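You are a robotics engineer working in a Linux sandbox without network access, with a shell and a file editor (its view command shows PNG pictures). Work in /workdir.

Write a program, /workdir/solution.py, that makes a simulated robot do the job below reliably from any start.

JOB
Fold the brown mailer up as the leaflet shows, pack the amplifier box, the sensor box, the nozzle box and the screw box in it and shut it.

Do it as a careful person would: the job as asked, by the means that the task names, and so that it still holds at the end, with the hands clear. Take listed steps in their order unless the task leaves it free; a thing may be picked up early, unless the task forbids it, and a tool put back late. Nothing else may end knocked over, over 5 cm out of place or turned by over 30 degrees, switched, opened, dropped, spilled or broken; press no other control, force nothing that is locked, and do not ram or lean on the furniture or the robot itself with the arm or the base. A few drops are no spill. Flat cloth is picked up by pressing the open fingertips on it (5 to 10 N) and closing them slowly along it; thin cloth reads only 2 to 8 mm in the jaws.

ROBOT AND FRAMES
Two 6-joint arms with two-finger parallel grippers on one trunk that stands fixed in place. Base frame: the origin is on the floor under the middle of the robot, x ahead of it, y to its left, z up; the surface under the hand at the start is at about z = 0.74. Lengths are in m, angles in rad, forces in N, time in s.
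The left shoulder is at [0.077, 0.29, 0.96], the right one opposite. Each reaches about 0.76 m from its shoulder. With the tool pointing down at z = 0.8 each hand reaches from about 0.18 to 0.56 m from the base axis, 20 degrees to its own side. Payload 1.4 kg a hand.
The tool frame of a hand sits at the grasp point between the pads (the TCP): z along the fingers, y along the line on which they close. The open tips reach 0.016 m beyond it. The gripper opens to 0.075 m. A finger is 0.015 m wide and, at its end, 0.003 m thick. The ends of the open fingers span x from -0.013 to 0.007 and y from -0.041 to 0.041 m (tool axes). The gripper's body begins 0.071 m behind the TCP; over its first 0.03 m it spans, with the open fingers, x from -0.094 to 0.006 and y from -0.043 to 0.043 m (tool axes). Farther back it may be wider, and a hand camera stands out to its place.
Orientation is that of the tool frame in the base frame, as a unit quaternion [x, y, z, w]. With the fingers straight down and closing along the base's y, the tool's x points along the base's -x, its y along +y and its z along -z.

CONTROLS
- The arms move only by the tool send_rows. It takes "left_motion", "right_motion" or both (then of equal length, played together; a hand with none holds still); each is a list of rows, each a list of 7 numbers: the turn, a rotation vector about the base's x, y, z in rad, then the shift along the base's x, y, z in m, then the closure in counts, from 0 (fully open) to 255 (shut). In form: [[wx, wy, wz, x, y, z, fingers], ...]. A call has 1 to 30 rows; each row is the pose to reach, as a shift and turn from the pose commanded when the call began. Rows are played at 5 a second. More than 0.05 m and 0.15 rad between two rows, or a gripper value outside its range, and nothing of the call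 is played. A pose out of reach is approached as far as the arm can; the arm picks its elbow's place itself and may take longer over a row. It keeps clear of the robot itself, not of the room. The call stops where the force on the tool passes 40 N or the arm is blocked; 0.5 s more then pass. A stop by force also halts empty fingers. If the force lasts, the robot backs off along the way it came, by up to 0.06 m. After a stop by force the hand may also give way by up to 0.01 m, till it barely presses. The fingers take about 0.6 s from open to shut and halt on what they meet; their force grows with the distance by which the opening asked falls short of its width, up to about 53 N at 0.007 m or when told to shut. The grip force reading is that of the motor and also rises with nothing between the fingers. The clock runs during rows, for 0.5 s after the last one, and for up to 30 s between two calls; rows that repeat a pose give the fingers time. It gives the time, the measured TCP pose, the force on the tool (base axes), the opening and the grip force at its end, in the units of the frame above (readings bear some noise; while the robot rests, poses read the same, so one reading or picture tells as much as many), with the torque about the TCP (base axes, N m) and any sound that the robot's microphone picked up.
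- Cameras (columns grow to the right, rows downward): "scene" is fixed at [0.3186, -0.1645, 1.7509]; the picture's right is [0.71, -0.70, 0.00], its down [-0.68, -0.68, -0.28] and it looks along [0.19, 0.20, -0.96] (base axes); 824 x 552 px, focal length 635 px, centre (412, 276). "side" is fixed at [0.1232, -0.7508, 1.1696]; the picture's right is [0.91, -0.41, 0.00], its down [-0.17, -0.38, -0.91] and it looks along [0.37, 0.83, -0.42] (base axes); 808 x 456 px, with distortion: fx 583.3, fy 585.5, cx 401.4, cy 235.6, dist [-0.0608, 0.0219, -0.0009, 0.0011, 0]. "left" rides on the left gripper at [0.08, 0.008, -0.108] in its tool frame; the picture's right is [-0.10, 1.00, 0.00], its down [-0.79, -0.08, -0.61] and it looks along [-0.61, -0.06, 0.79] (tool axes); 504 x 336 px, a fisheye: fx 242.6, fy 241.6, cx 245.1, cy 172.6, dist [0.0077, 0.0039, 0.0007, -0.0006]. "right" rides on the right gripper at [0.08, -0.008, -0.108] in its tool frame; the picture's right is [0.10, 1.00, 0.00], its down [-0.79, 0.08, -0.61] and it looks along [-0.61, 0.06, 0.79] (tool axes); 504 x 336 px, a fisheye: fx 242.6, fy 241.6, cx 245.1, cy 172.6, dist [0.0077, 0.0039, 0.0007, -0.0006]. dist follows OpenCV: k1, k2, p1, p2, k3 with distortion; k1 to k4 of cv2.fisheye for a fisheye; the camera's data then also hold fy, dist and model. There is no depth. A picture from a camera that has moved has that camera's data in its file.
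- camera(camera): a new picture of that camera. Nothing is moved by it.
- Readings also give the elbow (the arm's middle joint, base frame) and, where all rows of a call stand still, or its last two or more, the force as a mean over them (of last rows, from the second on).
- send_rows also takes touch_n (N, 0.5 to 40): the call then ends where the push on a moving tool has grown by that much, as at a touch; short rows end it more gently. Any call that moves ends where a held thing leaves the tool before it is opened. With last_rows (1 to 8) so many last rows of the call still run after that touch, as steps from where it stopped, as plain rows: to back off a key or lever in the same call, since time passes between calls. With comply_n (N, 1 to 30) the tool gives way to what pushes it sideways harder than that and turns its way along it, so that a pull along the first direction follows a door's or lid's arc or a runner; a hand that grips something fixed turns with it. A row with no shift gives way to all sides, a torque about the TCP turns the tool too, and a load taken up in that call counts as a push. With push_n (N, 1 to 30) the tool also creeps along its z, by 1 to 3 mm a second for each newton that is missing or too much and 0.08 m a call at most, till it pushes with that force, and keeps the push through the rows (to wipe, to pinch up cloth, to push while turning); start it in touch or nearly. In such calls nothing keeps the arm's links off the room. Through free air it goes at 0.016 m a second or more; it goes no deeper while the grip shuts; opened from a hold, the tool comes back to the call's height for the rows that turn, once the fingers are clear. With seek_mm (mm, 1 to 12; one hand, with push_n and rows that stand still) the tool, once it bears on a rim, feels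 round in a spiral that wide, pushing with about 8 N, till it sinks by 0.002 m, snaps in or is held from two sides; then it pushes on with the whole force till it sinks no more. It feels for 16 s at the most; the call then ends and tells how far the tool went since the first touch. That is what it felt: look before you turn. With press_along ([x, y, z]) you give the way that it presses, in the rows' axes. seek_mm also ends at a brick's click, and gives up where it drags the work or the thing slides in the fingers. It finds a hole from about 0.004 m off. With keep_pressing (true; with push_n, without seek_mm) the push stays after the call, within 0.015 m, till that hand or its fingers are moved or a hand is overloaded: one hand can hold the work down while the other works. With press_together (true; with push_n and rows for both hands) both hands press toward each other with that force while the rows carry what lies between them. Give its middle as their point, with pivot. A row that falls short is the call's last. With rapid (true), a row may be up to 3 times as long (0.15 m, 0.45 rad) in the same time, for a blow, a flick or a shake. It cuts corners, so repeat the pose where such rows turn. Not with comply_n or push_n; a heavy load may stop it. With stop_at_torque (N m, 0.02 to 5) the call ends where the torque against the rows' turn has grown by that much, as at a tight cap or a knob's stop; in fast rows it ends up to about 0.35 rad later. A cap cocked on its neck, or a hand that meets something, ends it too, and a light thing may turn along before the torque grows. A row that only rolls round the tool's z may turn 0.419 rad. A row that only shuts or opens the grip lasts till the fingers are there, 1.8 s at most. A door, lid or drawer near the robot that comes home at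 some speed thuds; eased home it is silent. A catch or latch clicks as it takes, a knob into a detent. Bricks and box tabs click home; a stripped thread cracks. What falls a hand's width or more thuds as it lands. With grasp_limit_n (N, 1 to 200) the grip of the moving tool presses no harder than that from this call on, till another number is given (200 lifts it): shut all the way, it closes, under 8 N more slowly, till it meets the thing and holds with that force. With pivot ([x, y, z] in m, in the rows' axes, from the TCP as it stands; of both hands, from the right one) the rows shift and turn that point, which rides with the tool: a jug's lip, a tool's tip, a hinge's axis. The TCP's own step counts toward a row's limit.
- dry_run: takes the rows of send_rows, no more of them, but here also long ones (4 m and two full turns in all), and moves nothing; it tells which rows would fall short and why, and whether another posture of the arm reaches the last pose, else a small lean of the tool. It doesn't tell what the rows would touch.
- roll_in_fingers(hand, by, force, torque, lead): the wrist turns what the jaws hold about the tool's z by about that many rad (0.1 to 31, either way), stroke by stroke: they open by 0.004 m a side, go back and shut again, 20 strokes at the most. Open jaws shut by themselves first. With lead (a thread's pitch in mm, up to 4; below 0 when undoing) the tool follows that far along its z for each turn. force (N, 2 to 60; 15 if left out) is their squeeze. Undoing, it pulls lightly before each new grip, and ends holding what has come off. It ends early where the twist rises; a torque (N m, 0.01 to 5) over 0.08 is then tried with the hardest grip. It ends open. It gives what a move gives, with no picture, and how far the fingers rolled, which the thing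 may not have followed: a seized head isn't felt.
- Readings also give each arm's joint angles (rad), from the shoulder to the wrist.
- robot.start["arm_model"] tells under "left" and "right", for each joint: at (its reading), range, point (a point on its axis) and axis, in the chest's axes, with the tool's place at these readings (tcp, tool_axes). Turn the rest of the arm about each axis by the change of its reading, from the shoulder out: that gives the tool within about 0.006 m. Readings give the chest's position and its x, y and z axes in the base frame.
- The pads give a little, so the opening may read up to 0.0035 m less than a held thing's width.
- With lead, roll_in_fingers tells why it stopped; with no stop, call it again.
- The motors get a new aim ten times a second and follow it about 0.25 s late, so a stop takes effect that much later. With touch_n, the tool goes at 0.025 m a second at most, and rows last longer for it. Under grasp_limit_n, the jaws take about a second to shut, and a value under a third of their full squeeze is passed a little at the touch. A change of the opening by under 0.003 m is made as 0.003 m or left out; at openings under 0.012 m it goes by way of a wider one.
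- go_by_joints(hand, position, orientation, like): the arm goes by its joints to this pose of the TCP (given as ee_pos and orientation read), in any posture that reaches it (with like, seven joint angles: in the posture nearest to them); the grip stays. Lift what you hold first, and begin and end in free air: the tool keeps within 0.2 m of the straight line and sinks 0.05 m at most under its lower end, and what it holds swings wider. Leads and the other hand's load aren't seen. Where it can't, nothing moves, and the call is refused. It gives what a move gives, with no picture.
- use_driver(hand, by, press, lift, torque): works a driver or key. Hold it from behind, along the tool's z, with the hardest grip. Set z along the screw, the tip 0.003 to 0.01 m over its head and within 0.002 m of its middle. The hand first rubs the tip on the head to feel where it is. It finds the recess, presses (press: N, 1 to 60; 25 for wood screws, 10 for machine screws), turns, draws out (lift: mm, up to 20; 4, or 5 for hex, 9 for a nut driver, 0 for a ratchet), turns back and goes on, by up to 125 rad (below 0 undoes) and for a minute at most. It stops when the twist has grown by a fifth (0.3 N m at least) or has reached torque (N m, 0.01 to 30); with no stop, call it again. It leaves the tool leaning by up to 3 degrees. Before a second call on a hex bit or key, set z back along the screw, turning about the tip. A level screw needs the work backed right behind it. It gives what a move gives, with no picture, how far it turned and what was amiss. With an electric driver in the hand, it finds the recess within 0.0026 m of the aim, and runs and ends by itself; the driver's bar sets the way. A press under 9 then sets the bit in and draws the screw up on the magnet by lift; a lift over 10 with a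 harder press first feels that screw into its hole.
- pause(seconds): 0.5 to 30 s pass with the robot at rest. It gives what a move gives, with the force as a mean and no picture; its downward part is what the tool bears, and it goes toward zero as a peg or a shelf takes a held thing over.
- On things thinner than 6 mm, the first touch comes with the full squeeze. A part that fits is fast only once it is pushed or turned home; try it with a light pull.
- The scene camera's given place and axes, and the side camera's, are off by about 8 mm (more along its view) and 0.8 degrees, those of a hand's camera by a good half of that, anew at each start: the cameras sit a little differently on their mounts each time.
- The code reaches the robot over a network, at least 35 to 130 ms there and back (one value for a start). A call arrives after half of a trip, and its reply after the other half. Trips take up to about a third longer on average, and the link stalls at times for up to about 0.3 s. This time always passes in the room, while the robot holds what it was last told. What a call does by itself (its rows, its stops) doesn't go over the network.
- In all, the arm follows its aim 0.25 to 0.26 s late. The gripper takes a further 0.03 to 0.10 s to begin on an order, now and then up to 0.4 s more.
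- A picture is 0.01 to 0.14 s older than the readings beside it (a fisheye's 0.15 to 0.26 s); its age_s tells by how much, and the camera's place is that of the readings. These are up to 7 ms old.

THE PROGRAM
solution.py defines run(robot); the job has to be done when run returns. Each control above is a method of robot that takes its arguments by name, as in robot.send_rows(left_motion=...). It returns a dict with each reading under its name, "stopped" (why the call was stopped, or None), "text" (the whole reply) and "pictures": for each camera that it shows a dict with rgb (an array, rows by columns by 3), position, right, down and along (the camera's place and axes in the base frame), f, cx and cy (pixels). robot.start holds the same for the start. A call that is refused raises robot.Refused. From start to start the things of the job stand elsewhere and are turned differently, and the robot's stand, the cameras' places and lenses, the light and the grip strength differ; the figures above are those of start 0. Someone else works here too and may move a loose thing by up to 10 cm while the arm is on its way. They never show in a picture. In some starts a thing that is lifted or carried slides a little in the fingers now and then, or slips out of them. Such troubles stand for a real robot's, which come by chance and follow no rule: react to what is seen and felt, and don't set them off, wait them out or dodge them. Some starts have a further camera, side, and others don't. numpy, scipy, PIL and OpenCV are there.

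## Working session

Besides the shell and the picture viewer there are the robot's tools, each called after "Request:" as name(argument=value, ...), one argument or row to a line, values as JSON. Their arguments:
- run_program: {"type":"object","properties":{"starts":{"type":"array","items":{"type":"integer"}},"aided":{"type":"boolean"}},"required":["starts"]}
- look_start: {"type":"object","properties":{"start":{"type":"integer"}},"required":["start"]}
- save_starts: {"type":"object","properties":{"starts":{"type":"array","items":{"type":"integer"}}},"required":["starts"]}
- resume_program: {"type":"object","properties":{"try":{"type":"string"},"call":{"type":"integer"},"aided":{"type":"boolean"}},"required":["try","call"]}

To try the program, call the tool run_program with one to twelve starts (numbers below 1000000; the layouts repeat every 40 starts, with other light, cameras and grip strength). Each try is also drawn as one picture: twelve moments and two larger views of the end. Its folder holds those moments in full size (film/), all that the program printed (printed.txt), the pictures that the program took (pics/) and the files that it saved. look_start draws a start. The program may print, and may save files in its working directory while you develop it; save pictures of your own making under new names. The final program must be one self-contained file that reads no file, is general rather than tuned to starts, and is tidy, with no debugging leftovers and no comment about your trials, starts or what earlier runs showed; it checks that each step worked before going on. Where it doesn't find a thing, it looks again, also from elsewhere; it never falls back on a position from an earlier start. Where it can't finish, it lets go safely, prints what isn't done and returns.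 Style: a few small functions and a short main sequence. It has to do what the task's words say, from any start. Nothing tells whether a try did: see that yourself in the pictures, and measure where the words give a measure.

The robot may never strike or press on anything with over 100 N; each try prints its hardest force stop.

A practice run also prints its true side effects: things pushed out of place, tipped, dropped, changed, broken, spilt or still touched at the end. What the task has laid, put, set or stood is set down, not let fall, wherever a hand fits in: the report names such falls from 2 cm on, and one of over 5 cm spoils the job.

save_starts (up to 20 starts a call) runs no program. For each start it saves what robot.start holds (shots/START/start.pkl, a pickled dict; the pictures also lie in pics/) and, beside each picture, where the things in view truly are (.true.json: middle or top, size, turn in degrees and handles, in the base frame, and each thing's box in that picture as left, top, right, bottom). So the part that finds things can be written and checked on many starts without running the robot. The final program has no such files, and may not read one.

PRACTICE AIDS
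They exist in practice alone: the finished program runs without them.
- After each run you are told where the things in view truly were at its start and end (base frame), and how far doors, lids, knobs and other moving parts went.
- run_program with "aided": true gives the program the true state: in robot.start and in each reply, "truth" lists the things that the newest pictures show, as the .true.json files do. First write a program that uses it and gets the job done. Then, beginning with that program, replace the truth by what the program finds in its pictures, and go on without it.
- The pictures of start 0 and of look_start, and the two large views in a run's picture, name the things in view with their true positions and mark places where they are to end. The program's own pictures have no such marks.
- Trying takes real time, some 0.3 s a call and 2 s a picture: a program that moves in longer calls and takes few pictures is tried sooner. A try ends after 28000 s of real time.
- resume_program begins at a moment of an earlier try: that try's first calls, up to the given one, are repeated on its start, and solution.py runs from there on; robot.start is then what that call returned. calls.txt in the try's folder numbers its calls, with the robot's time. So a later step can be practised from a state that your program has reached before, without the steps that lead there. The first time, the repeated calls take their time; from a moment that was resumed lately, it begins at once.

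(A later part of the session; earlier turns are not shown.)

Request:
run_program(
  starts=[41,45,82,84,87,90,99,93,95,96,102,103],
  aided=true,
)

```text
start 41: the program ran to its end; ended at 1263 s after 467 calls; force stops 0; side effects: none; picture: runs/118_start41/film.png
truly, at the start (base frame, m): brown mailer middle [0.314, -0.049, 0.741], turned -89.0 degrees; amplifier box middle [0.558, 0.206, 0.749], turned -94.0 degrees; brown mailer inside top [0.318, -0.048, 0.743], turned -89.0 degrees; sensor box middle [0.303, 0.308, 0.749], turned 148.0 degrees; nozzle box middle [0.477, -0.258, 0.749], turned 46.0 degrees; screw box middle [0.574, -0.268, 0.749], turned 103.0 degrees; brown mailer left inner wall middle [0.31, 0.138, 0.741], turned to 0.0 degrees (shut 90.0, open 0.0); brown mailer left wall top middle [0.311, 0.106, 0.741], turned to 0.0 degrees (shut 90.0, open 0.0); brown mailer right wall top middle [0.318, -0.203, 0.741], turned to 0.0 degrees (shut 90.0, open 0.0); brown mailer right outer wall middle [0.317, -0.171, 0.741], turned to -0.0 degrees (shut 90.0, open 0.0); brown mailer right inner wall middle [0.318, -0.235, 0.741], turned to 0.0 degrees (shut 90.0, open 0.0); brown mailer left outer wall middle [0.311, 0.074, 0.741], turned to -0.0 degrees (shut 90.0, open 0.0); brown mailer right back ear middle [0.398, -0.16, 0.741], turned to 0.0 degrees (shut 90.0, open 0.0); brown mailer left front ear middle [0.23, 0.063, 0.741], turned to -0.0 degrees (shut 90.0, open 0.0); brown mailer left back ear middle [0.393, 0.067, 0.741], turned to 0.0 degrees (shut 90.0, open 0.0); brown mailer right front ear middle [0.235, -0.164, 0.741], turned to -0.0 degrees (shut 90.0, open 0.0)
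truly, at the end (base frame, m): brown mailer middle [0.4, -0.01, 0.741], turned -87.0 degrees; spare lead coupler middle [0.188, 0.748, 0.807], turned 0.0 degrees; spare lead coupler middle [0.128, 0.766, 0.807], turned 0.0 degrees; spare lead plug middle [-0.037, 0.748, 0.816], turned 0.0 degrees; blue t-shirt middle [0.428, -0.702, 0.73], its own corners (two of the hem, then the upper outer ends) [[0.505, -0.518, 0.722], [0.577, -0.593, 0.722], [0.404, -0.702, 0.733], [0.458, -0.718, 0.729]], the middle of its top edge [0.634, -0.815, 0.732], 29% lying open
truly, parts that move: brown mailer left inner wall turns from 90 (shut) to 0 (open) degrees: 0 at the start, -0.1 to 107.7 on the way, 89.1 at the end; brown mailer left wall top turns from 90 (shut) to 0 (open) degrees: 0 at the start, -0.1 to 98 on the way, 90.2 at the end; brown mailer right wall top turns from 90 (shut) to 0 (open) degrees: 0 at the start, -0.1 to 98.1 on the way, 89.5 at the end; brown mailer right outer wall turns from 90 (shut) to 0 (open) degrees: -0 at the start, -0 to 90.3 on the way, 89.5 at the end; brown mailer right inner wall turns from 90 (shut) to 0 (open) degrees: 0 at the start, 0 to 110.4 on the way, 89.7 at the end; brown mailer left outer wall turns from 90 (shut) to 0 (open) degrees: -0 at the start, -0 to 90 on the way, 89.5 at the end; brown mailer right back ear turns from 90 (shut) to 0 (open) degrees: 0 at the start, -78.2 to 144.3 on the way, 89.5 at the end; brown mailer left front ear turns from 90 (shut) to 0 (open) degrees: -0 at the start, -76.4 to 154.6 on the way, 89.5 at the end
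END [467] SEE-left q0.99 [400.  -12.6] 2.2 err [ 0.  -2.6] -0.8 F=90/89 B=91/91 lid=90/91 flap=90/88 amp(3,55,12,-2,t0) sen(24,7,12,87,t0) noz(2,-52,12,2,t0) scr(-18,-4,12,-90,t0)
real 2176 troubles []

start 45: the program ran to its end; ended at 1366 s after 492 calls; force stops 0; side effects: none; picture: runs/118_start45/film.png
truly, at the start (base frame, m): brown mailer middle [0.441, 0.105, 0.741], turned -81.0 degrees; amplifier box middle [0.408, 0.383, 0.749], turned -136.0 degrees; brown mailer inside top [0.445, 0.106, 0.743], turned -81.0 degrees; sensor box middle [0.601, 0.347, 0.749], turned 151.0 degrees; nozzle box middle [0.371, -0.279, 0.749], turned 158.0 degrees; screw box middle [0.52, -0.232, 0.749], turned -37.0 degrees; brown mailer left front ear middle [0.343, 0.205, 0.741], turned to -0.0 degrees (shut 90.0, open 0.0); brown mailer front wall middle [0.359, 0.093, 0.741], turned to 0.0 degrees (shut 90.0, open 0.0); brown mailer right front ear middle [0.378, -0.019, 0.741], turned to -0.0 degrees (shut 90.0, open 0.0); brown mailer left outer wall middle [0.423, 0.227, 0.741], turned to -0.0 degrees (shut 90.0, open 0.0); brown mailer left wall top middle [0.418, 0.259, 0.741], turned to 0.0 degrees (shut 90.0, open 0.0); brown mailer left inner wall middle [0.413, 0.29, 0.741], turned to 0.0 degrees (shut 90.0, open 0.0); brown mailer right outer wall middle [0.46, -0.016, 0.741], turned to -0.0 degrees (shut 90.0, open 0.0); brown mailer right wall top middle [0.465, -0.048, 0.741], turned to 0.0 degrees (shut 90.0, open 0.0); brown mailer right inner wall middle [0.469, -0.079, 0.741], turned to 0.0 degrees (shut 90.0, open 0.0); brown mailer left back ear middle [0.505, 0.23, 0.741], turned to 0.0 degrees (shut 90.0, open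 0.0)
truly, at the end (base frame, m): brown mailer middle [0.409, -0.003, 0.741], turned -86.0 degrees
truly, parts that move: brown mailer left front ear turns from 90 (shut) to 0 (open) degrees: -0 at the start, -77.5 to 156 on the way, 89.5 at the end; brown mailer front wall turns from 90 (shut) to 0 (open) degrees: 0 at the start, 0 to 162.4 on the way, 89.4 at the end; brown mailer right front ear turns from 90 (shut) to 0 (open) degrees: -0 at the start, -77.5 to 152.3 on the way, 89.5 at the end; brown mailer left outer wall turns from 90 (shut) to 0 (open) degrees: -0 at the start, -0 to 90 on the way, 89.5 at the end; brown mailer left wall top turns from 90 (shut) to 0 (open) degrees: 0 at the start, 0 to 98 on the way, 89.9 at the end; brown mailer left inner wall turns from 90 (shut) to 0 (open) degrees: 0 at the start, 0 to 109.8 on the way, 89.4 at the end; brown mailer right outer wall turns from 90 (shut) to 0 (open) degrees: -0 at the start, -0 to 90.2 on the way, 89.5 at the end; brown mailer right wall top turns from 90 (shut) to 0 (open) degrees: 0 at the start, 0 to 98 on the way, 89.4 at the end
END [492] SEE-left q0.99 [410.2  -5.9] 3.6 err [ 1.2 -2.9] -0.4 F=90/89 B=92/91 lid=90/91 flap=90/88 amp(3,54,12,-3,t0) sen(28,1,12,84,t0) noz(2,-54,12,2,t0) scr(-19,-6,20,88,t90)
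real 2470 troubles ["move_box: Stopped('stopped in row 4 (right hand): the held thing left"]

start 82: the program ran to its end; ended at 1206 s after 460 calls; force stops 0; side effects: none; picture: runs/118_start82/film.png
truly, at the start (base frame, m): brown mailer middle [0.478, -0.105, 0.741], turned -112.0 degrees; amplifier box middle [0.376, 0.179, 0.749], turned -30.0 degrees; brown mailer inside top [0.482, -0.106, 0.743], turned -112.0 degrees; sensor box middle [0.502, 0.184, 0.749], turned -179.0 degrees; nozzle box middle [0.515, -0.444, 0.749], turned 46.0 degrees; screw box middle [0.642, -0.398, 0.749], turned -166.0 degrees; brown mailer right front ear middle [0.36, -0.179, 0.741], turned to -0.0 degrees (shut 90.0, open 0.0); brown mailer right inner wall middle [0.407, -0.277, 0.741], turned to 0.0 degrees (shut 90.0, open 0.0); brown mailer right wall top middle [0.419, -0.248, 0.741], turned to 0.0 degrees (shut 90.0, open 0.0); brown mailer right outer wall middle [0.432, -0.218, 0.741], turned to -0.0 degrees (shut 90.0, open 0.0); brown mailer front wall middle [0.402, -0.073, 0.741], turned to 0.0 degrees (shut 90.0, open 0.0); brown mailer left front ear middle [0.446, 0.031, 0.741], turned to -0.0 degrees (shut 90.0, open 0.0); brown mailer right back ear middle [0.51, -0.241, 0.741], turned to 0.0 degrees (shut 90.0, open 0.0); brown mailer back wall middle [0.555, -0.137, 0.741], turned to -0.0 degrees (shut 90.0, open 0.0); brown mailer left outer wall middle [0.525, 0.008, 0.741], turned to -0.0 degrees (shut 90.0, open 0.0); brown mailer left wall top middle [0.538, 0.038, 0.741], turned to 0.0 degrees (shut 90.0, open 0.0)
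truly, at the end (base frame, m): brown mailer middle [0.406, -0.008, 0.741], turned -86.0 degrees
truly, parts that move: brown mailer right front ear turns from 90 (shut) to 0 (open) degrees: -0 at the start, -78.1 to 152.3 on the way, 89.5 at the end; brown mailer right inner wall turns from 90 (shut) to 0 (open) degrees: 0 at the start, 0 to 110.9 on the way, 90 at the end; brown mailer right wall top turns from 90 (shut) to 0 (open) degrees: 0 at the start, 0 to 94.5 on the way, 89.2 at the end; brown mailer right outer wall turns from 90 (shut) to 0 (open) degrees: -0 at the start, -0 to 90 on the way, 89.5 at the end; brown mailer front wall turns from 90 (shut) to 0 (open) degrees: 0 at the start, -0.1 to 162.6 on the way, 89.3 at the end; brown mailer left front ear turns from 90 (shut) to 0 (open) degrees: -0 at the start, -78.1 to 153.7 on the way, 89.5 at the end; brown mailer right back ear turns from 90 (shut) to 0 (open) degrees: 0 at the start, -78.8 to 146.8 on the way, 89.5 at the end; brown mailer back wall turns from 90 (shut) to 0 (open) degrees: -0 at the start, -0 to 162.8 on the way, 91.1 at the end
END [460] SEE-left q0.99 [405.5  -9.6] 3.6 err [-0.5 -1.6] -0.4 F=90/89 B=91/91 lid=90/91 flap=90/88 amp(5,56,12,-1,t0) sen(29,4,12,85,t0) noz(0,-52,12,3,t0) scr(-22,-4,12,89,t0)
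real 2171 troubles []

start 84: the program ran to its end; ended at 1239 s after 466 calls; force stops 0; side effects: none; picture: runs/118_start84/film.png
truly, at the start (base frame, m): brown mailer middle [0.409, 0.091, 0.741], turned -74.0 degrees; amplifier box middle [0.44, 0.39, 0.749], turned -56.0 degrees; brown mailer inside top [0.413, 0.092, 0.743], turned -74.0 degrees; sensor box middle [0.287, 0.252, 0.749], turned -76.0 degrees; nozzle box middle [0.383, -0.324, 0.749], turned -42.0 degrees; screw box middle [0.398, -0.254, 0.749], turned 8.0 degrees; brown mailer right front ear middle [0.362, -0.041, 0.741], turned to -0.0 degrees (shut 90.0, open 0.0); brown mailer right wall top middle [0.451, -0.058, 0.741], turned to 0.0 degrees (shut 90.0, open 0.0); brown mailer right outer wall middle [0.443, -0.027, 0.741], turned to -0.0 degrees (shut 90.0, open 0.0); brown mailer right inner wall middle [0.46, -0.089, 0.741], turned to 0.0 degrees (shut 90.0, open 0.0); brown mailer front wall middle [0.33, 0.069, 0.741], turned to 0.0 degrees (shut 90.0, open 0.0); brown mailer left front ear middle [0.3, 0.178, 0.741], turned to -0.0 degrees (shut 90.0, open 0.0); brown mailer right back ear middle [0.519, 0.004, 0.741], turned to 0.0 degrees (shut 90.0, open 0.0); brown mailer left outer wall middle [0.376, 0.209, 0.741], turned to -0.0 degrees (shut 90.0, open 0.0); brown mailer left wall top middle [0.367, 0.24, 0.741], turned to 0.0 degrees (shut 90.0, open 0.0); brown mailer left inner wall middle [0.359, 0.271, 0.741], turned to 0.0 degrees (shut 90.0, open 0.0)
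truly, at the end (base frame, m): brown mailer middle [0.393, -0.014, 0.741], turned -84.0 degrees; blue t-shirt middle [0.478, -0.602, 0.73], its own corners (two of the hem, then the upper outer ends) [[0.555, -0.418, 0.722], [0.627, -0.493, 0.722], [0.454, -0.602, 0.733], [0.508, -0.618, 0.729]], the middle of its top edge [0.684, -0.715, 0.732], 29% lying open
truly, parts that move: brown mailer right front ear turns from 90 (shut) to 0 (open) degrees: -0 at the start, -77.9 to 152.1 on the way, 89.5 at the end; brown mailer right wall top turns from 90 (shut) to 0 (open) degrees: 0 at the start, 0 to 90.6 on the way, 89.6 at the end; brown mailer right outer wall turns from 90 (shut) to 0 (open) degrees: -0 at the start, -0 to 90.1 on the way, 89.5 at the end; brown mailer right inner wall turns from 90 (shut) to 0 (open) degrees: 0 at the start, 0 to 111.9 on the way, 89.6 at the end; brown mailer front wall turns from 90 (shut) to 0 (open) degrees: 0 at the start, 0 to 162.5 on the way, 89.3 at the end; brown mailer left front ear turns from 90 (shut) to 0 (open) degrees: -0 at the start, -77.9 to 155.2 on the way, 89.5 at the end; brown mailer right back ear turns from 90 (shut) to 0 (open) degrees: 0 at the start, -78.8 to 145.2 on the way, 89.5 at the end; brown mailer left outer wall turns from 90 (shut) to 0 (open) degrees: -0 at the start, -0 to 90 on the way, 89.5 at the end
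END [466] SEE-left q0.99 [395.4 -16.8] 5.2 err [ 2.4 -2.8] -0.8 F=90/89 B=91/91 lid=90/91 flap=90/88 amp(5,58,12,-3,t0) sen(29,-1,12,87,t0) noz(0,-53,12,2,t0) scr(-19,-3,12,89,t0)
real 2225 troubles []

start 87: the program ran to its end; ended at 1182 s after 447 calls; force stops 0; side effects: none; picture: runs/118_start87/film.png
truly, at the start (base frame, m): brown mailer middle [0.446, -0.116, 0.741], turned 36.0 degrees; amplifier box middle [0.421, 0.236, 0.749], turned -22.0 degrees; brown mailer inside top [0.443, -0.113, 0.743], turned 36.0 degrees; sensor box middle [0.529, 0.197, 0.749], turned 61.0 degrees; nozzle box middle [0.491, -0.365, 0.749], turned 10.0 degrees; screw box middle [0.447, -0.46, 0.749], turned 72.0 degrees; brown mailer tuck flap middle [0.303, 0.08, 0.741], turned to -0.0 degrees (shut 90.0, open 0.0); brown mailer lid middle [0.349, 0.017, 0.741], turned to -0.0 degrees (shut 90.0, open 0.0); brown mailer right lid wing middle [0.432, 0.078, 0.741], turned to 0.0 degrees (shut 90.0, open 0.0); brown mailer left wall top middle [0.32, -0.207, 0.741], turned to -0.0 degrees (shut 90.0, open 0.0); brown mailer left inner wall middle [0.294, -0.226, 0.741], turned to -0.0 degrees (shut 90.0, open 0.0); brown mailer left outer wall middle [0.346, -0.188, 0.741], turned to -0.0 degrees (shut 90.0, open 0.0); brown mailer left front ear middle [0.401, -0.249, 0.741], turned to -0.0 degrees (shut 90.0, open 0.0); brown mailer left lid wing middle [0.265, -0.043, 0.741], turned to 0.0 degrees (shut 90.0, open 0.0); brown mailer left back ear middle [0.306, -0.117, 0.741], turned to 0.0 degrees (shut 90.0, open 0.0); brown mailer back wall middle [0.397, -0.049, 0.741], turned to -0.0 degrees (shut 90.0, open 0.0)
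truly, at the end (base frame, m): brown mailer middle [0.417, -0.003, 0.741], turned -82.0 degrees; spare lead plug middle [0.063, 0.698, 0.816], turned 0.0 degrees; spare lead coupler middle [0.228, 0.716, 0.807], turned 0.0 degrees
truly, parts that move: brown mailer tuck flap turns from 90 (shut) to 0 (open) degrees: -0 at the start, -14.5 to 140.3 on the way, 88.3 at the end; brown mailer lid turns from 90 (shut) to 0 (open) degrees: -0 at the start, -48.8 to 91.5 on the way, 91.3 at the end; brown mailer right lid wing turns from 90 (shut) to 0 (open) degrees: 0 at the start, -0.5 to 172 on the way, 94 at the end; brown mailer left wall top turns from 90 (shut) to 0 (open) degrees: -0 at the start, -0.1 to 98.1 on the way, 89.7 at the end; brown mailer left inner wall turns from 90 (shut) to 0 (open) degrees: -0 at the start, -0 to 110 on the way, 89.6 at the end; brown mailer left outer wall turns from 90 (shut) to 0 (open) degrees: -0 at the start, -0 to 90 on the way, 89.5 at the end; brown mailer left front ear turns from 90 (shut) to 0 (open) degrees: -0 at the start, -77.9 to 153.3 on the way, 89.5 at the end; brown mailer left lid wing turns from 90 (shut) to 0 (open) degrees: 0 at the start, 0 to 172 on the way, 94.1 at the end
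END [447] SEE-left q0.99 [416.   -4.5] 7.8 err [-1.  -1.5] -0.2 F=90/89 B=91/91 lid=90/91 flap=90/88 amp(7,57,12,-2,t0) sen(29,4,12,86,t0) noz(2,-53,12,1,t0) scr(-17,-4,12,-90,t0)
real 2047 troubles ["move_box: Failed('the box has been moved')"]

start 90: the program ran to its end; ended at 1243 s after 474 calls; force stops 0; side effects: none; picture: runs/118_start90/film.png
truly, at the start (base frame, m): brown mailer middle [0.361, -0.035, 0.741], turned -114.0 degrees; amplifier box middle [0.331, 0.206, 0.749], turned -61.0 degrees; brown mailer inside top [0.365, -0.037, 0.743], turned -114.0 degrees; sensor box middle [0.438, 0.25, 0.749], turned 129.0 degrees; nozzle box middle [0.336, -0.388, 0.749], turned 138.0 degrees; screw box middle [0.666, -0.314, 0.749], turned -19.0 degrees; brown mailer left front ear middle [0.333, 0.102, 0.741], turned to -0.0 degrees (shut 90.0, open 0.0); brown mailer left outer wall middle [0.411, 0.076, 0.741], turned to -0.0 degrees (shut 90.0, open 0.0); brown mailer left wall top middle [0.425, 0.106, 0.741], turned to 0.0 degrees (shut 90.0, open 0.0); brown mailer front wall middle [0.286, -0.001, 0.741], turned to 0.0 degrees (shut 90.0, open 0.0); brown mailer left inner wall middle [0.438, 0.135, 0.741], turned to 0.0 degrees (shut 90.0, open 0.0); brown mailer right wall top middle [0.298, -0.176, 0.741], turned to 0.0 degrees (shut 90.0, open 0.0); brown mailer right outer wall middle [0.311, -0.147, 0.741], turned to -0.0 degrees (shut 90.0, open 0.0); brown mailer right inner wall middle [0.285, -0.205, 0.741], turned to 0.0 degrees (shut 90.0, open 0.0); brown mailer right front ear middle [0.24, -0.105, 0.741], turned to -0.0 degrees (shut 90.0, open 0.0); brown mailer right back ear middle [0.389, -0.172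, 0.741], turned to 0.0 degrees (shut 90.0, open 0.0)
truly, at the end (base frame, m): spare lead coupler middle [0.238, 0.798, 0.807], turned 0.0 degrees; blue t-shirt middle [0.478, -0.652, 0.73], its own corners (two of the hem, then the upper outer ends) [[0.555, -0.468, 0.722], [0.627, -0.543, 0.722], [0.454, -0.652, 0.733], [0.508, -0.668, 0.729]], the middle of its top edge [0.684, -0.765, 0.732], 29% lying open
truly, parts that move: brown mailer left front ear turns from 90 (shut) to 0 (open) degrees: -0 at the start, -77.9 to 154.5 on the way, 89.5 at the end; brown mailer left outer wall turns from 90 (shut) to 0 (open) degrees: -0 at the start, -0 to 89.9 on the way, 89.5 at the end; brown mailer left wall top turns from 90 (shut) to 0 (open) degrees: 0 at the start, -0.2 to 98.5 on the way, 90 at the end; brown mailer front wall turns from 90 (shut) to 0 (open) degrees: 0 at the start, 0 to 162.5 on the way, 89.2 at the end; brown mailer left inner wall turns from 90 (shut) to 0 (open) degrees: 0 at the start, 0 to 107.1 on the way, 89.3 at the end; brown mailer right wall top turns from 90 (shut) to 0 (open) degrees: 0 at the start, 0 to 89.9 on the way, 82.5 at the end; brown mailer right outer wall turns from 90 (shut) to 0 (open) degrees: -0 at the start, -0 to 90.1 on the way, 89.6 at the end; brown mailer right inner wall turns from 90 (shut) to 0 (open) degrees: 0 at the start, 0 to 112.6 on the way, 96.7 at the end
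END [474] SEE-left q0.99 [391.3 -22.4] 1.4 err [ 2.3 -2.4] -0.6 F=90/89 B=92/91 lid=90/91 flap=90/88 amp(3,53,12,-2,t0) sen(29,2,12,84,t0) noz(3,-56,12,5,t0) scr(-19,-6,12,89,t0)
real 2315 troubles ["move_box: Failed('the fingers have missed the box')"]

start 99: the program ran to its end; ended at 1330 s after 489 calls; force stops 0; side effects: none; picture: runs/118_start99/film.png
truly, at the start (base frame, m): brown mailer middle [0.337, 0.063, 0.741], turned -82.0 degrees; amplifier box middle [0.294, 0.342, 0.749], turned 79.0 degrees; brown mailer inside top [0.341, 0.063, 0.743], turned -82.0 degrees; sensor box middle [0.483, 0.351, 0.749], turned -130.0 degrees; nozzle box middle [0.279, -0.256, 0.749], turned -103.0 degrees; screw box middle [0.354, -0.303, 0.749], turned 90.0 degrees; brown mailer right front ear middle [0.273, -0.062, 0.741], turned to -0.0 degrees (shut 90.0, open 0.0); brown mailer right outer wall middle [0.355, -0.059, 0.741], turned to -0.0 degrees (shut 90.0, open 0.0); brown mailer right wall top middle [0.36, -0.091, 0.741], turned to 0.0 degrees (shut 90.0, open 0.0); brown mailer right inner wall middle [0.364, -0.122, 0.741], turned to 0.0 degrees (shut 90.0, open 0.0); brown mailer front wall middle [0.255, 0.051, 0.741], turned to 0.0 degrees (shut 90.0, open 0.0); brown mailer left outer wall middle [0.319, 0.184, 0.741], turned to -0.0 degrees (shut 90.0, open 0.0); brown mailer left front ear middle [0.24, 0.163, 0.741], turned to -0.0 degrees (shut 90.0, open 0.0); brown mailer left wall top middle [0.314, 0.216, 0.741], turned to 0.0 degrees (shut 90.0, open 0.0); brown mailer left inner wall middle [0.31, 0.247, 0.741], turned to 0.0 degrees (shut 90.0, open 0.0); brown mailer right back ear middle [0.434, -0.038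, 0.741], turned to 0.0 degrees (shut 90.0, open 0.0)
truly, at the end (base frame, m): brown mailer middle [0.397, -0.003, 0.741], turned -88.0 degrees; blue t-shirt middle [0.428, -0.602, 0.73], its own corners (two of the hem, then the upper outer ends) [[0.505, -0.418, 0.722], [0.577, -0.493, 0.722], [0.404, -0.602, 0.733], [0.458, -0.618, 0.729]], the middle of its top edge [0.634, -0.715, 0.732], 29% lying open
truly, parts that move: brown mailer right front ear turns from 90 (shut) to 0 (open) degrees: -0 at the start, -74.8 to 150.9 on the way, 89.5 at the end; brown mailer right outer wall turns from 90 (shut) to 0 (open) degrees: -0 at the start, -0 to 90.3 on the way, 89.5 at the end; brown mailer right wall top turns from 90 (shut) to 0 (open) degrees: 0 at the start, -0.1 to 98.1 on the way, 85.6 at the end; brown mailer right inner wall turns from 90 (shut) to 0 (open) degrees: 0 at the start, 0 to 110.2 on the way, 93.6 at the end; brown mailer front wall turns from 90 (shut) to 0 (open) degrees: 0 at the start, -0.1 to 161.6 on the way, 89.3 at the end; brown mailer left outer wall turns from 90 (shut) to 0 (open) degrees: -0 at the start, -0 to 90 on the way, 89.5 at the end; brown mailer left front ear turns from 90 (shut) to 0 (open) degrees: -0 at the start, -74.8 to 152.5 on the way, 89.5 at the end; brown mailer left wall top turns from 90 (shut) to 0 (open) degrees: 0 at the start, 0 to 98.4 on the way, 89.8 at the end
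END [489] SEE-left q0.99 [397.1  -7.1] 1.6 err [ 0.1 -4.1] -0.4 F=90/89 B=92/91 lid=90/91 flap=90/88 amp(4,54,12,-4,t0) sen(28,-2,12,-90,t0) noz(4,-53,12,3,t0) scr(-21,-6,12,-90,t0)
real 2420 troubles ["move_box: Failed('the box has been moved')", "move_box: Stopped('stopped in row 4 (right hand): the held thing left"]

start 93: the program ran to its end; ended at 1249 s after 473 calls; force stops 0; side effects: none; picture: runs/118_start93/film.png
truly, at the start (base frame, m): brown mailer middle [0.453, -0.054, 0.741], turned -83.0 degrees; amplifier box middle [0.538, 0.188, 0.749], turned 83.0 degrees; brown mailer inside top [0.457, -0.053, 0.743], turned -83.0 degrees; sensor box middle [0.455, 0.23, 0.749], turned 162.0 degrees; nozzle box middle [0.435, -0.347, 0.749], turned 56.0 degrees; screw box middle [0.725, -0.354, 0.749], turned -34.0 degrees; brown mailer right front ear middle [0.386, -0.176, 0.741], turned to -0.0 degrees (shut 90.0, open 0.0); brown mailer right inner wall middle [0.475, -0.239, 0.741], turned to 0.0 degrees (shut 90.0, open 0.0); brown mailer right wall top middle [0.472, -0.208, 0.741], turned to 0.0 degrees (shut 90.0, open 0.0); brown mailer right outer wall middle [0.468, -0.175, 0.741], turned to -0.0 degrees (shut 90.0, open 0.0); brown mailer front wall middle [0.371, -0.063, 0.741], turned to 0.0 degrees (shut 90.0, open 0.0); brown mailer right back ear middle [0.548, -0.157, 0.741], turned to 0.0 degrees (shut 90.0, open 0.0); brown mailer back wall middle [0.536, -0.044, 0.741], turned to -0.0 degrees (shut 90.0, open 0.0); brown mailer right lid wing middle [0.629, -0.137, 0.741], turned to 0.0 degrees (shut 90.0, open 0.0); spare lead coupler middle [0.338, 0.748, 0.807], turned 0.0 degrees; brown mailer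 left front ear middle [0.359, 0.05, 0.741], turned to -0.0 degrees (shut 90.0, open 0.0)
truly, at the end (base frame, m): spare lead plug middle [0.153, 0.766, 0.816], turned 0.0 degrees; spare lead coupler middle [0.278, 0.766, 0.807], turned 0.0 degrees; spare lead coupler middle [0.338, 0.748, 0.807], turned 0.0 degrees
truly, parts that move: brown mailer right front ear turns from 90 (shut) to 0 (open) degrees: -0 at the start, -77.5 to 154.5 on the way, 89.5 at the end; brown mailer right inner wall turns from 90 (shut) to 0 (open) degrees: 0 at the start, -0.1 to 109.9 on the way, 90 at the end; brown mailer right wall top turns from 90 (shut) to 0 (open) degrees: 0 at the start, 0 to 97 on the way, 89.2 at the end; brown mailer right outer wall turns from 90 (shut) to 0 (open) degrees: -0 at the start, -0 to 90 on the way, 89.5 at the end; brown mailer front wall turns from 90 (shut) to 0 (open) degrees: 0 at the start, 0 to 162.4 on the way, 89.4 at the end; brown mailer right back ear turns from 90 (shut) to 0 (open) degrees: 0 at the start, -78.8 to 146.1 on the way, 89.5 at the end; brown mailer back wall turns from 90 (shut) to 0 (open) degrees: -0 at the start, -0 to 162.6 on the way, 91.1 at the end; brown mailer right lid wing turns from 90 (shut) to 0 (open) degrees: 0 at the start, 0 to 172 on the way, 94.7 at the end
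END [473] SEE-left q0.99 [466.3  -5.5] 3.5 err [ 0.3 -3.5] -0.5 F=90/89 B=92/91 lid=90/91 flap=90/88 amp(3,55,12,-5,t0) sen(28,5,12,84,t0) noz(6,-51,12,1,t0) scr(-16,-1,12,89,t0)
real 2319 troubles []

start 95: the program ran to its end; ended at 1313 s after 474 calls; force stops 0; side effects: none; picture: runs/118_start95/film.png
truly, at the start (base frame, m): brown mailer middle [0.362, 0.051, 0.741], turned -84.0 degrees; amplifier box middle [0.389, 0.35, 0.749], turned -131.0 degrees; brown mailer inside top [0.366, 0.052, 0.743], turned -84.0 degrees; sensor box middle [0.473, 0.254, 0.749], turned -64.0 degrees; nozzle box middle [0.29, -0.28, 0.749], turned 79.0 degrees; screw box middle [0.477, -0.282, 0.749], turned 57.0 degrees; brown mailer right front ear middle [0.294, -0.071, 0.741], turned to -0.0 degrees (shut 90.0, open 0.0); brown mailer right wall top middle [0.379, -0.103, 0.741], turned to 0.0 degrees (shut 90.0, open 0.0); brown mailer right outer wall middle [0.376, -0.071, 0.741], turned to -0.0 degrees (shut 90.0, open 0.0); brown mailer right inner wall middle [0.383, -0.134, 0.741], turned to 0.0 degrees (shut 90.0, open 0.0); brown mailer front wall middle [0.28, 0.042, 0.741], turned to 0.0 degrees (shut 90.0, open 0.0); brown mailer right back ear middle [0.456, -0.053, 0.741], turned to 0.0 degrees (shut 90.0, open 0.0); brown mailer left front ear middle [0.269, 0.155, 0.741], turned to -0.0 degrees (shut 90.0, open 0.0); brown mailer left outer wall middle [0.349, 0.173, 0.741], turned to -0.0 degrees (shut 90.0, open 0.0); brown mailer left wall top middle [0.345, 0.205, 0.741], turned to 0.0 degrees (shut 90.0, open 0.0); brown mailer left inner wall middle [0.342, 0.237, 0.741], turned to 0.0 degrees (shut 90.0, open 0.0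)
truly, at the end (base frame, m): spare lead coupler middle [0.188, 0.798, 0.807], turned 0.0 degrees; spare lead plug middle [0.003, 0.816, 0.816], turned 0.0 degrees; blue t-shirt middle [0.428, -0.652, 0.73], its own corners (two of the hem, then the upper outer ends) [[0.505, -0.468, 0.722], [0.577, -0.543, 0.722], [0.404, -0.652, 0.733], [0.458, -0.668, 0.729]], the middle of its top edge [0.634, -0.765, 0.732], 29% lying open
truly, parts that move: brown mailer right front ear turns from 90 (shut) to 0 (open) degrees: -0 at the start, -77.9 to 154.5 on the way, 89.5 at the end; brown mailer right wall top turns from 90 (shut) to 0 (open) degrees: 0 at the start, -0.1 to 97.1 on the way, 90.9 at the end; brown mailer right outer wall turns from 90 (shut) to 0 (open) degrees: -0 at the start, -0 to 90.2 on the way, 89.4 at the end; brown mailer right inner wall turns from 90 (shut) to 0 (open) degrees: 0 at the start, 0 to 110.6 on the way, 88.3 at the end; brown mailer front wall turns from 90 (shut) to 0 (open) degrees: 0 at the start, 0 to 162.5 on the way, 89.2 at the end; brown mailer right back ear turns from 90 (shut) to 0 (open) degrees: 0 at the start, -78.8 to 89.7 on the way, 89.5 at the end; brown mailer left front ear turns from 90 (shut) to 0 (open) degrees: -0 at the start, -77.9 to 155.9 on the way, 89.5 at the end; brown mailer left outer wall turns from 90 (shut) to 0 (open) degrees: -0 at the start, -0 to 90 on the way, 89.5 at the end
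END [474] SEE-left q0.99 [394.4 -19.9] 4.8 err [ 1.4 -0.9] -0.2 F=90/89 B=92/91 lid=90/91 flap=90/88 amp(5,55,12,-4,t0) sen(28,2,12,84,t0) noz(0,-56,12,5,t0) scr(-23,-7,12,87,t0)
real 2527 troubles []

start 96: the program ran to its end; ended at 1244 s after 460 calls; force stops 0; side effects: none; picture: runs/118_start96/film.png
truly, at the start (base frame, m): brown mailer middle [0.358, -0.025, 0.741], turned -108.0 degrees; amplifier box middle [0.331, 0.231, 0.749], turned 2.0 degrees; brown mailer inside top [0.361, -0.027, 0.743], turned -108.0 degrees; sensor box middle [0.474, 0.241, 0.749], turned 159.0 degrees; nozzle box middle [0.435, -0.295, 0.749], turned -19.0 degrees; screw box middle [0.554, -0.277, 0.749], turned -141.0 degrees; brown mailer left front ear middle [0.315, 0.108, 0.741], turned to -0.0 degrees (shut 90.0, open 0.0); brown mailer left outer wall middle [0.395, 0.091, 0.741], turned to -0.0 degrees (shut 90.0, open 0.0); brown mailer left wall top middle [0.405, 0.122, 0.741], turned to 0.0 degrees (shut 90.0, open 0.0); brown mailer left inner wall middle [0.415, 0.152, 0.741], turned to 0.0 degrees (shut 90.0, open 0.0); brown mailer front wall middle [0.279, 0.0, 0.741], turned to 0.0 degrees (shut 90.0, open 0.0); brown mailer left back ear middle [0.47, 0.058, 0.741], turned to 0.0 degrees (shut 90.0, open 0.0); brown mailer back wall middle [0.437, -0.051, 0.741], turned to -0.0 degrees (shut 90.0, open 0.0); brown mailer right front ear middle [0.245, -0.108, 0.741], turned to -0.0 degrees (shut 90.0, open 0.0); brown mailer left lid wing middle [0.546, 0.022, 0.741], turned to 0.0 degrees (shut 90.0, open 0.0); brown mailer right outer wall middle [0.32, -0.142, 0.741], turned to -0.0 degrees (shut 90.0, open 0.0)
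truly, at the end (base frame, m): brown mailer middle [0.402, -0.003, 0.741], turned -89.0 degrees; blue t-shirt middle [0.428, -0.652, 0.73], its own corners (two of the hem, then the upper outer ends) [[0.505, -0.468, 0.722], [0.577, -0.543, 0.722], [0.404, -0.652, 0.733], [0.458, -0.668, 0.729]], the middle of its top edge [0.634, -0.765, 0.732], 29% lying open
truly, parts that move: brown mailer left front ear turns from 90 (shut) to 0 (open) degrees: -0 at the start, -74.4 to 152.7 on the way, 89.5 at the end; brown mailer left outer wall turns from 90 (shut) to 0 (open) degrees: -0 at the start, -0 to 90.2 on the way, 89.5 at the end; brown mailer left wall top turns from 90 (shut) to 0 (open) degrees: 0 at the start, 0 to 98.4 on the way, 86.2 at the end; brown mailer left inner wall turns from 90 (shut) to 0 (open) degrees: 0 at the start, 0 to 110.4 on the way, 93.1 at the end; brown mailer front wall turns from 90 (shut) to 0 (open) degrees: 0 at the start, 0 to 161.5 on the way, 89.2 at the end; brown mailer left back ear turns from 90 (shut) to 0 (open) degrees: 0 at the start, -77.6 to 146.9 on the way, 89.5 at the end; brown mailer back wall turns from 90 (shut) to 0 (open) degrees: -0 at the start, -0 to 162.1 on the way, 91.3 at the end; brown mailer right front ear turns from 90 (shut) to 0 (open) degrees: -0 at the start, -74.4 to 152.5 on the way, 89.5 at the end
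END [460] SEE-left q0.99 [403.6  -4.4] 0.9 err [ 1.6 -1.4] -0.1 F=90/89 B=92/91 lid=90/91 flap=90/88 amp(7,52,12,-6,t0) sen(28,-4,12,89,t0) noz(1,-53,12,2,t0) scr(-20,-5,12,-89,t0)
real 2284 troubles []

start 102: the program ran to its end; ended at 1207 s after 469 calls; force stops 0; side effects: none; picture: runs/118_start102/film.png
truly, at the start (base frame, m): brown mailer middle [0.404, -0.026, 0.741], turned -115.0 degrees; amplifier box middle [0.346, 0.204, 0.749], turned -38.0 degrees; brown mailer inside top [0.407, -0.028, 0.743], turned -115.0 degrees; sensor box middle [0.605, 0.264, 0.749], turned 57.0 degrees; nozzle box middle [0.63, -0.282, 0.749], turned 5.0 degrees; screw box middle [0.449, -0.256, 0.749], turned 99.0 degrees; spare lead coupler middle [0.238, 0.748, 0.807], turned 0.0 degrees; spare lead coupler middle [0.178, 0.766, 0.807], turned 0.0 degrees; brown mailer right inner wall middle [0.326, -0.196, 0.741], turned to 0.0 degrees (shut 90.0, open 0.0); brown mailer right wall top middle [0.339, -0.167, 0.741], turned to 0.0 degrees (shut 90.0, open 0.0); spare lead plug middle [0.053, 0.766, 0.816], turned 0.0 degrees; blue t-shirt middle [0.478, -0.702, 0.73], its own corners (two of the hem, then the upper outer ends) [[0.555, -0.518, 0.722], [0.627, -0.593, 0.722], [0.454, -0.702, 0.733], [0.508, -0.718, 0.729]], the middle of its top edge [0.684, -0.815, 0.732], 29% lying open; brown mailer right outer wall middle [0.353, -0.138, 0.741], turned to -0.0 degrees (shut 90.0, open 0.0); brown mailer right back ear middle [0.431, -0.164, 0.741], turned to 0.0 degrees (shut 90.0, open 0.0); brown mailer left inner wall middle [0.481, 0.143, 0.741], turned to 0.0 degrees (shut 90.0, open 0.0)
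truly, at the end (base frame, m): brown mailer middle [0.403, -0.007, 0.741], turned -87.0 degrees; spare lead coupler middle [0.238, 0.748, 0.807], turned 0.0 degrees; spare lead coupler middle [0.178, 0.766, 0.807], turned 0.0 degrees; spare lead plug middle [0.053, 0.766, 0.816], turned 0.0 degrees; spare lead plug middle [0.013, 0.748, 0.816], turned 0.0 degrees
truly, parts that move: brown mailer right inner wall turns from 90 (shut) to 0 (open) degrees: 0 at the start, 0 to 109.3 on the way, 89.9 at the end; brown mailer right wall top turns from 90 (shut) to 0 (open) degrees: 0 at the start, 0 to 97.9 on the way, 89.4 at the end; brown mailer right outer wall turns from 90 (shut) to 0 (open) degrees: -0 at the start, -0 to 90 on the way, 89.5 at the end; brown mailer right back ear turns from 90 (shut) to 0 (open) degrees: 0 at the start, -78.6 to 143.5 on the way, 89.5 at the end; brown mailer left inner wall turns from 90 (shut) to 0 (open) degrees: 0 at the start, 0 to 108.2 on the way, 89.8 at the end; brown mailer left front ear turns from 90 (shut) to 0 (open) degrees: -0 at the start, -77.2 to 157.3 on the way, 89.5 at the end; brown mailer left wall top turns from 90 (shut) to 0 (open) degrees: 0 at the start, 0 to 98.2 on the way, 89.5 at the end; brown mailer left outer wall turns from 90 (shut) to 0 (open) degrees: -0 at the start, -0 to 90 on the way, 89.5 at the end
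END [469] SEE-left q0.99 [403.   -8.2] 3.0 err [ 0.  -1.2] 0.0 F=90/89 B=91/91 lid=90/91 flap=90/88 amp(7,52,12,-5,t0) sen(29,2,12,86,t0) noz(1,-53,12,2,t0) scr(-17,-4,12,-90,t0)
real 2154 troubles ["move_box: Failed('the box has been moved')"]

start 103: the program ran to its end; ended at 1354 s after 487 calls; force stops 3, the hardest at 40 N; side effects: none; picture: runs/118_start103/film.png
truly, at the start (base frame, m): brown mailer middle [0.468, 0.102, 0.741], turned -87.0 degrees; amplifier box middle [0.559, 0.393, 0.749], turned -68.0 degrees; brown mailer inside top [0.472, 0.103, 0.743], turned -87.0 degrees; sensor box middle [0.421, 0.437, 0.749], turned -51.0 degrees; nozzle box middle [0.575, -0.142, 0.749], turned 110.0 degrees; screw box middle [0.363, -0.12, 0.749], turned -75.0 degrees; brown mailer right front ear middle [0.392, -0.015, 0.741], turned to -0.0 degrees (shut 90.0, open 0.0); brown mailer left front ear middle [0.381, 0.212, 0.741], turned to -0.0 degrees (shut 90.0, open 0.0); brown mailer front wall middle [0.385, 0.099, 0.741], turned to 0.0 degrees (shut 90.0, open 0.0); brown mailer left wall top middle [0.46, 0.257, 0.741], turned to 0.0 degrees (shut 90.0, open 0.0); brown mailer right outer wall middle [0.474, -0.02, 0.741], turned to -0.0 degrees (shut 90.0, open 0.0); brown mailer left inner wall middle [0.459, 0.289, 0.741], turned to 0.0 degrees (shut 90.0, open 0.0); brown mailer left outer wall middle [0.462, 0.225, 0.741], turned to -0.0 degrees (shut 90.0, open 0.0); brown mailer right wall top middle [0.475, -0.052, 0.741], turned to 0.0 degrees (shut 90.0, open 0.0); brown mailer right inner wall middle [0.477, -0.084, 0.741], turned to 0.0 degrees (shut 90.0, open 0.0); brown mailer left back ear middle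 [0.544, 0.22, 0.741], turned to 0.0 degrees (shut 90.0, open 0.0)
truly, at the end (base frame, m): brown mailer middle [0.4, -0.022, 0.741], turned -86.0 degrees; spare lead plug middle [0.063, 0.898, 0.816], turned 0.0 degrees; blue t-shirt middle [0.528, -0.552, 0.73], its own corners (two of the hem, then the upper outer ends) [[0.605, -0.368, 0.722], [0.677, -0.443, 0.722], [0.504, -0.552, 0.733], [0.558, -0.568, 0.729]], the middle of its top edge [0.734, -0.665, 0.732], 29% lying open; spare lead coupler middle [0.288, 0.898, 0.807], turned 0.0 degrees; spare lead plug middle [0.103, 0.916, 0.816], turned 0.0 degrees; spare lead coupler middle [0.228, 0.916, 0.807], turned 0.0 degrees
truly, parts that move: brown mailer right front ear turns from 90 (shut) to 0 (open) degrees: -0 at the start, -77.1 to 153.8 on the way, 89.5 at the end; brown mailer left front ear turns from 90 (shut) to 0 (open) degrees: -0 at the start, -77.1 to 152.7 on the way, 89.5 at the end; brown mailer front wall turns from 90 (shut) to 0 (open) degrees: 0 at the start, 0 to 162.3 on the way, 89.2 at the end; brown mailer left wall top turns from 90 (shut) to 0 (open) degrees: 0 at the start, 0 to 98.1 on the way, 84.5 at the end; brown mailer right outer wall turns from 90 (shut) to 0 (open) degrees: -0 at the start, -0 to 90.4 on the way, 89.5 at the end; brown mailer left inner wall turns from 90 (shut) to 0 (open) degrees: 0 at the start, -0.1 to 109.6 on the way, 94.7 at the end; brown mailer left outer wall turns from 90 (shut) to 0 (open) degrees: -0 at the start, -0 to 89.9 on the way, 89.5 at the end; brown mailer right wall top turns from 90 (shut) to 0 (open) degrees: 0 at the start, 0 to 92.6 on the way, 90.4 at the end
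END [487] SEE-left q0.99 [400.3 -24.3] 3.2 err [ 0.3 -2.3] -0.8 F=90/89 B=92/91 lid=90/91 flap=90/88 amp(1,55,12,0,t0) sen(26,-1,12,87,t0) noz(3,-55,12,3,t0) scr(-19,-6,12,90,t0)
real 2491 troubles ["move_box: Failed('the box has been moved')", "move_box: Stopped('stopped in row 2 (right hand): the force on the to"]
```

```bash
cd /workdir && cat mk.py && wc -l src/*.py dev.py exp.py && cat exp.py && cat src/k_main.py
```

```text
# usage: mk.py exp.py [checkpoint.pkl ...]
import sys,glob,base64,zlib,pickle
s=''.join(open(f).read() for f in sorted(glob.glob('/workdir/src/[a-z]_*.py')))
open('/workdir/lib.py','w').write(s+open('/workdir/src/dev.py').read())
if len(sys.argv)>1:
    s+=open('/workdir/src/dev.py').read()
    if len(sys.argv)>2:
        bs=[open(f,'rb').read() for f in sys.argv[2:]]
        s+=f"CKPT={[base64.b64encode(zlib.compress(b)) for b in bs]!r}\n"; print('resume at call',[pickle.loads(b)['n'] for b in bs])
    s+=open(sys.argv[1]).read(); compile(s,'s','exec'); open('/workdir/solution.py','w').write(s)
  114 src/a_math.py
  251 src/b_arm.py
  138 src/c_vision.py
  187 src/d_calib.py
  109 src/dev.py
   65 src/e_model.py
  253 src/f_look.py
  281 src/g_fold.py
  147 src/h_sides.py
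  160 src/i_pack.py
  166 src/j_close.py
  159 src/k_main.py
   18 exp.py
 2048 totalwc: dev.py: No such file or directory
```

```bash
cd /workdir && cat dev.py && grep -nE "dbg|print\(" src/*.py | cut -c1-200
```

```text
cat: dev.py: No such file or directory
```

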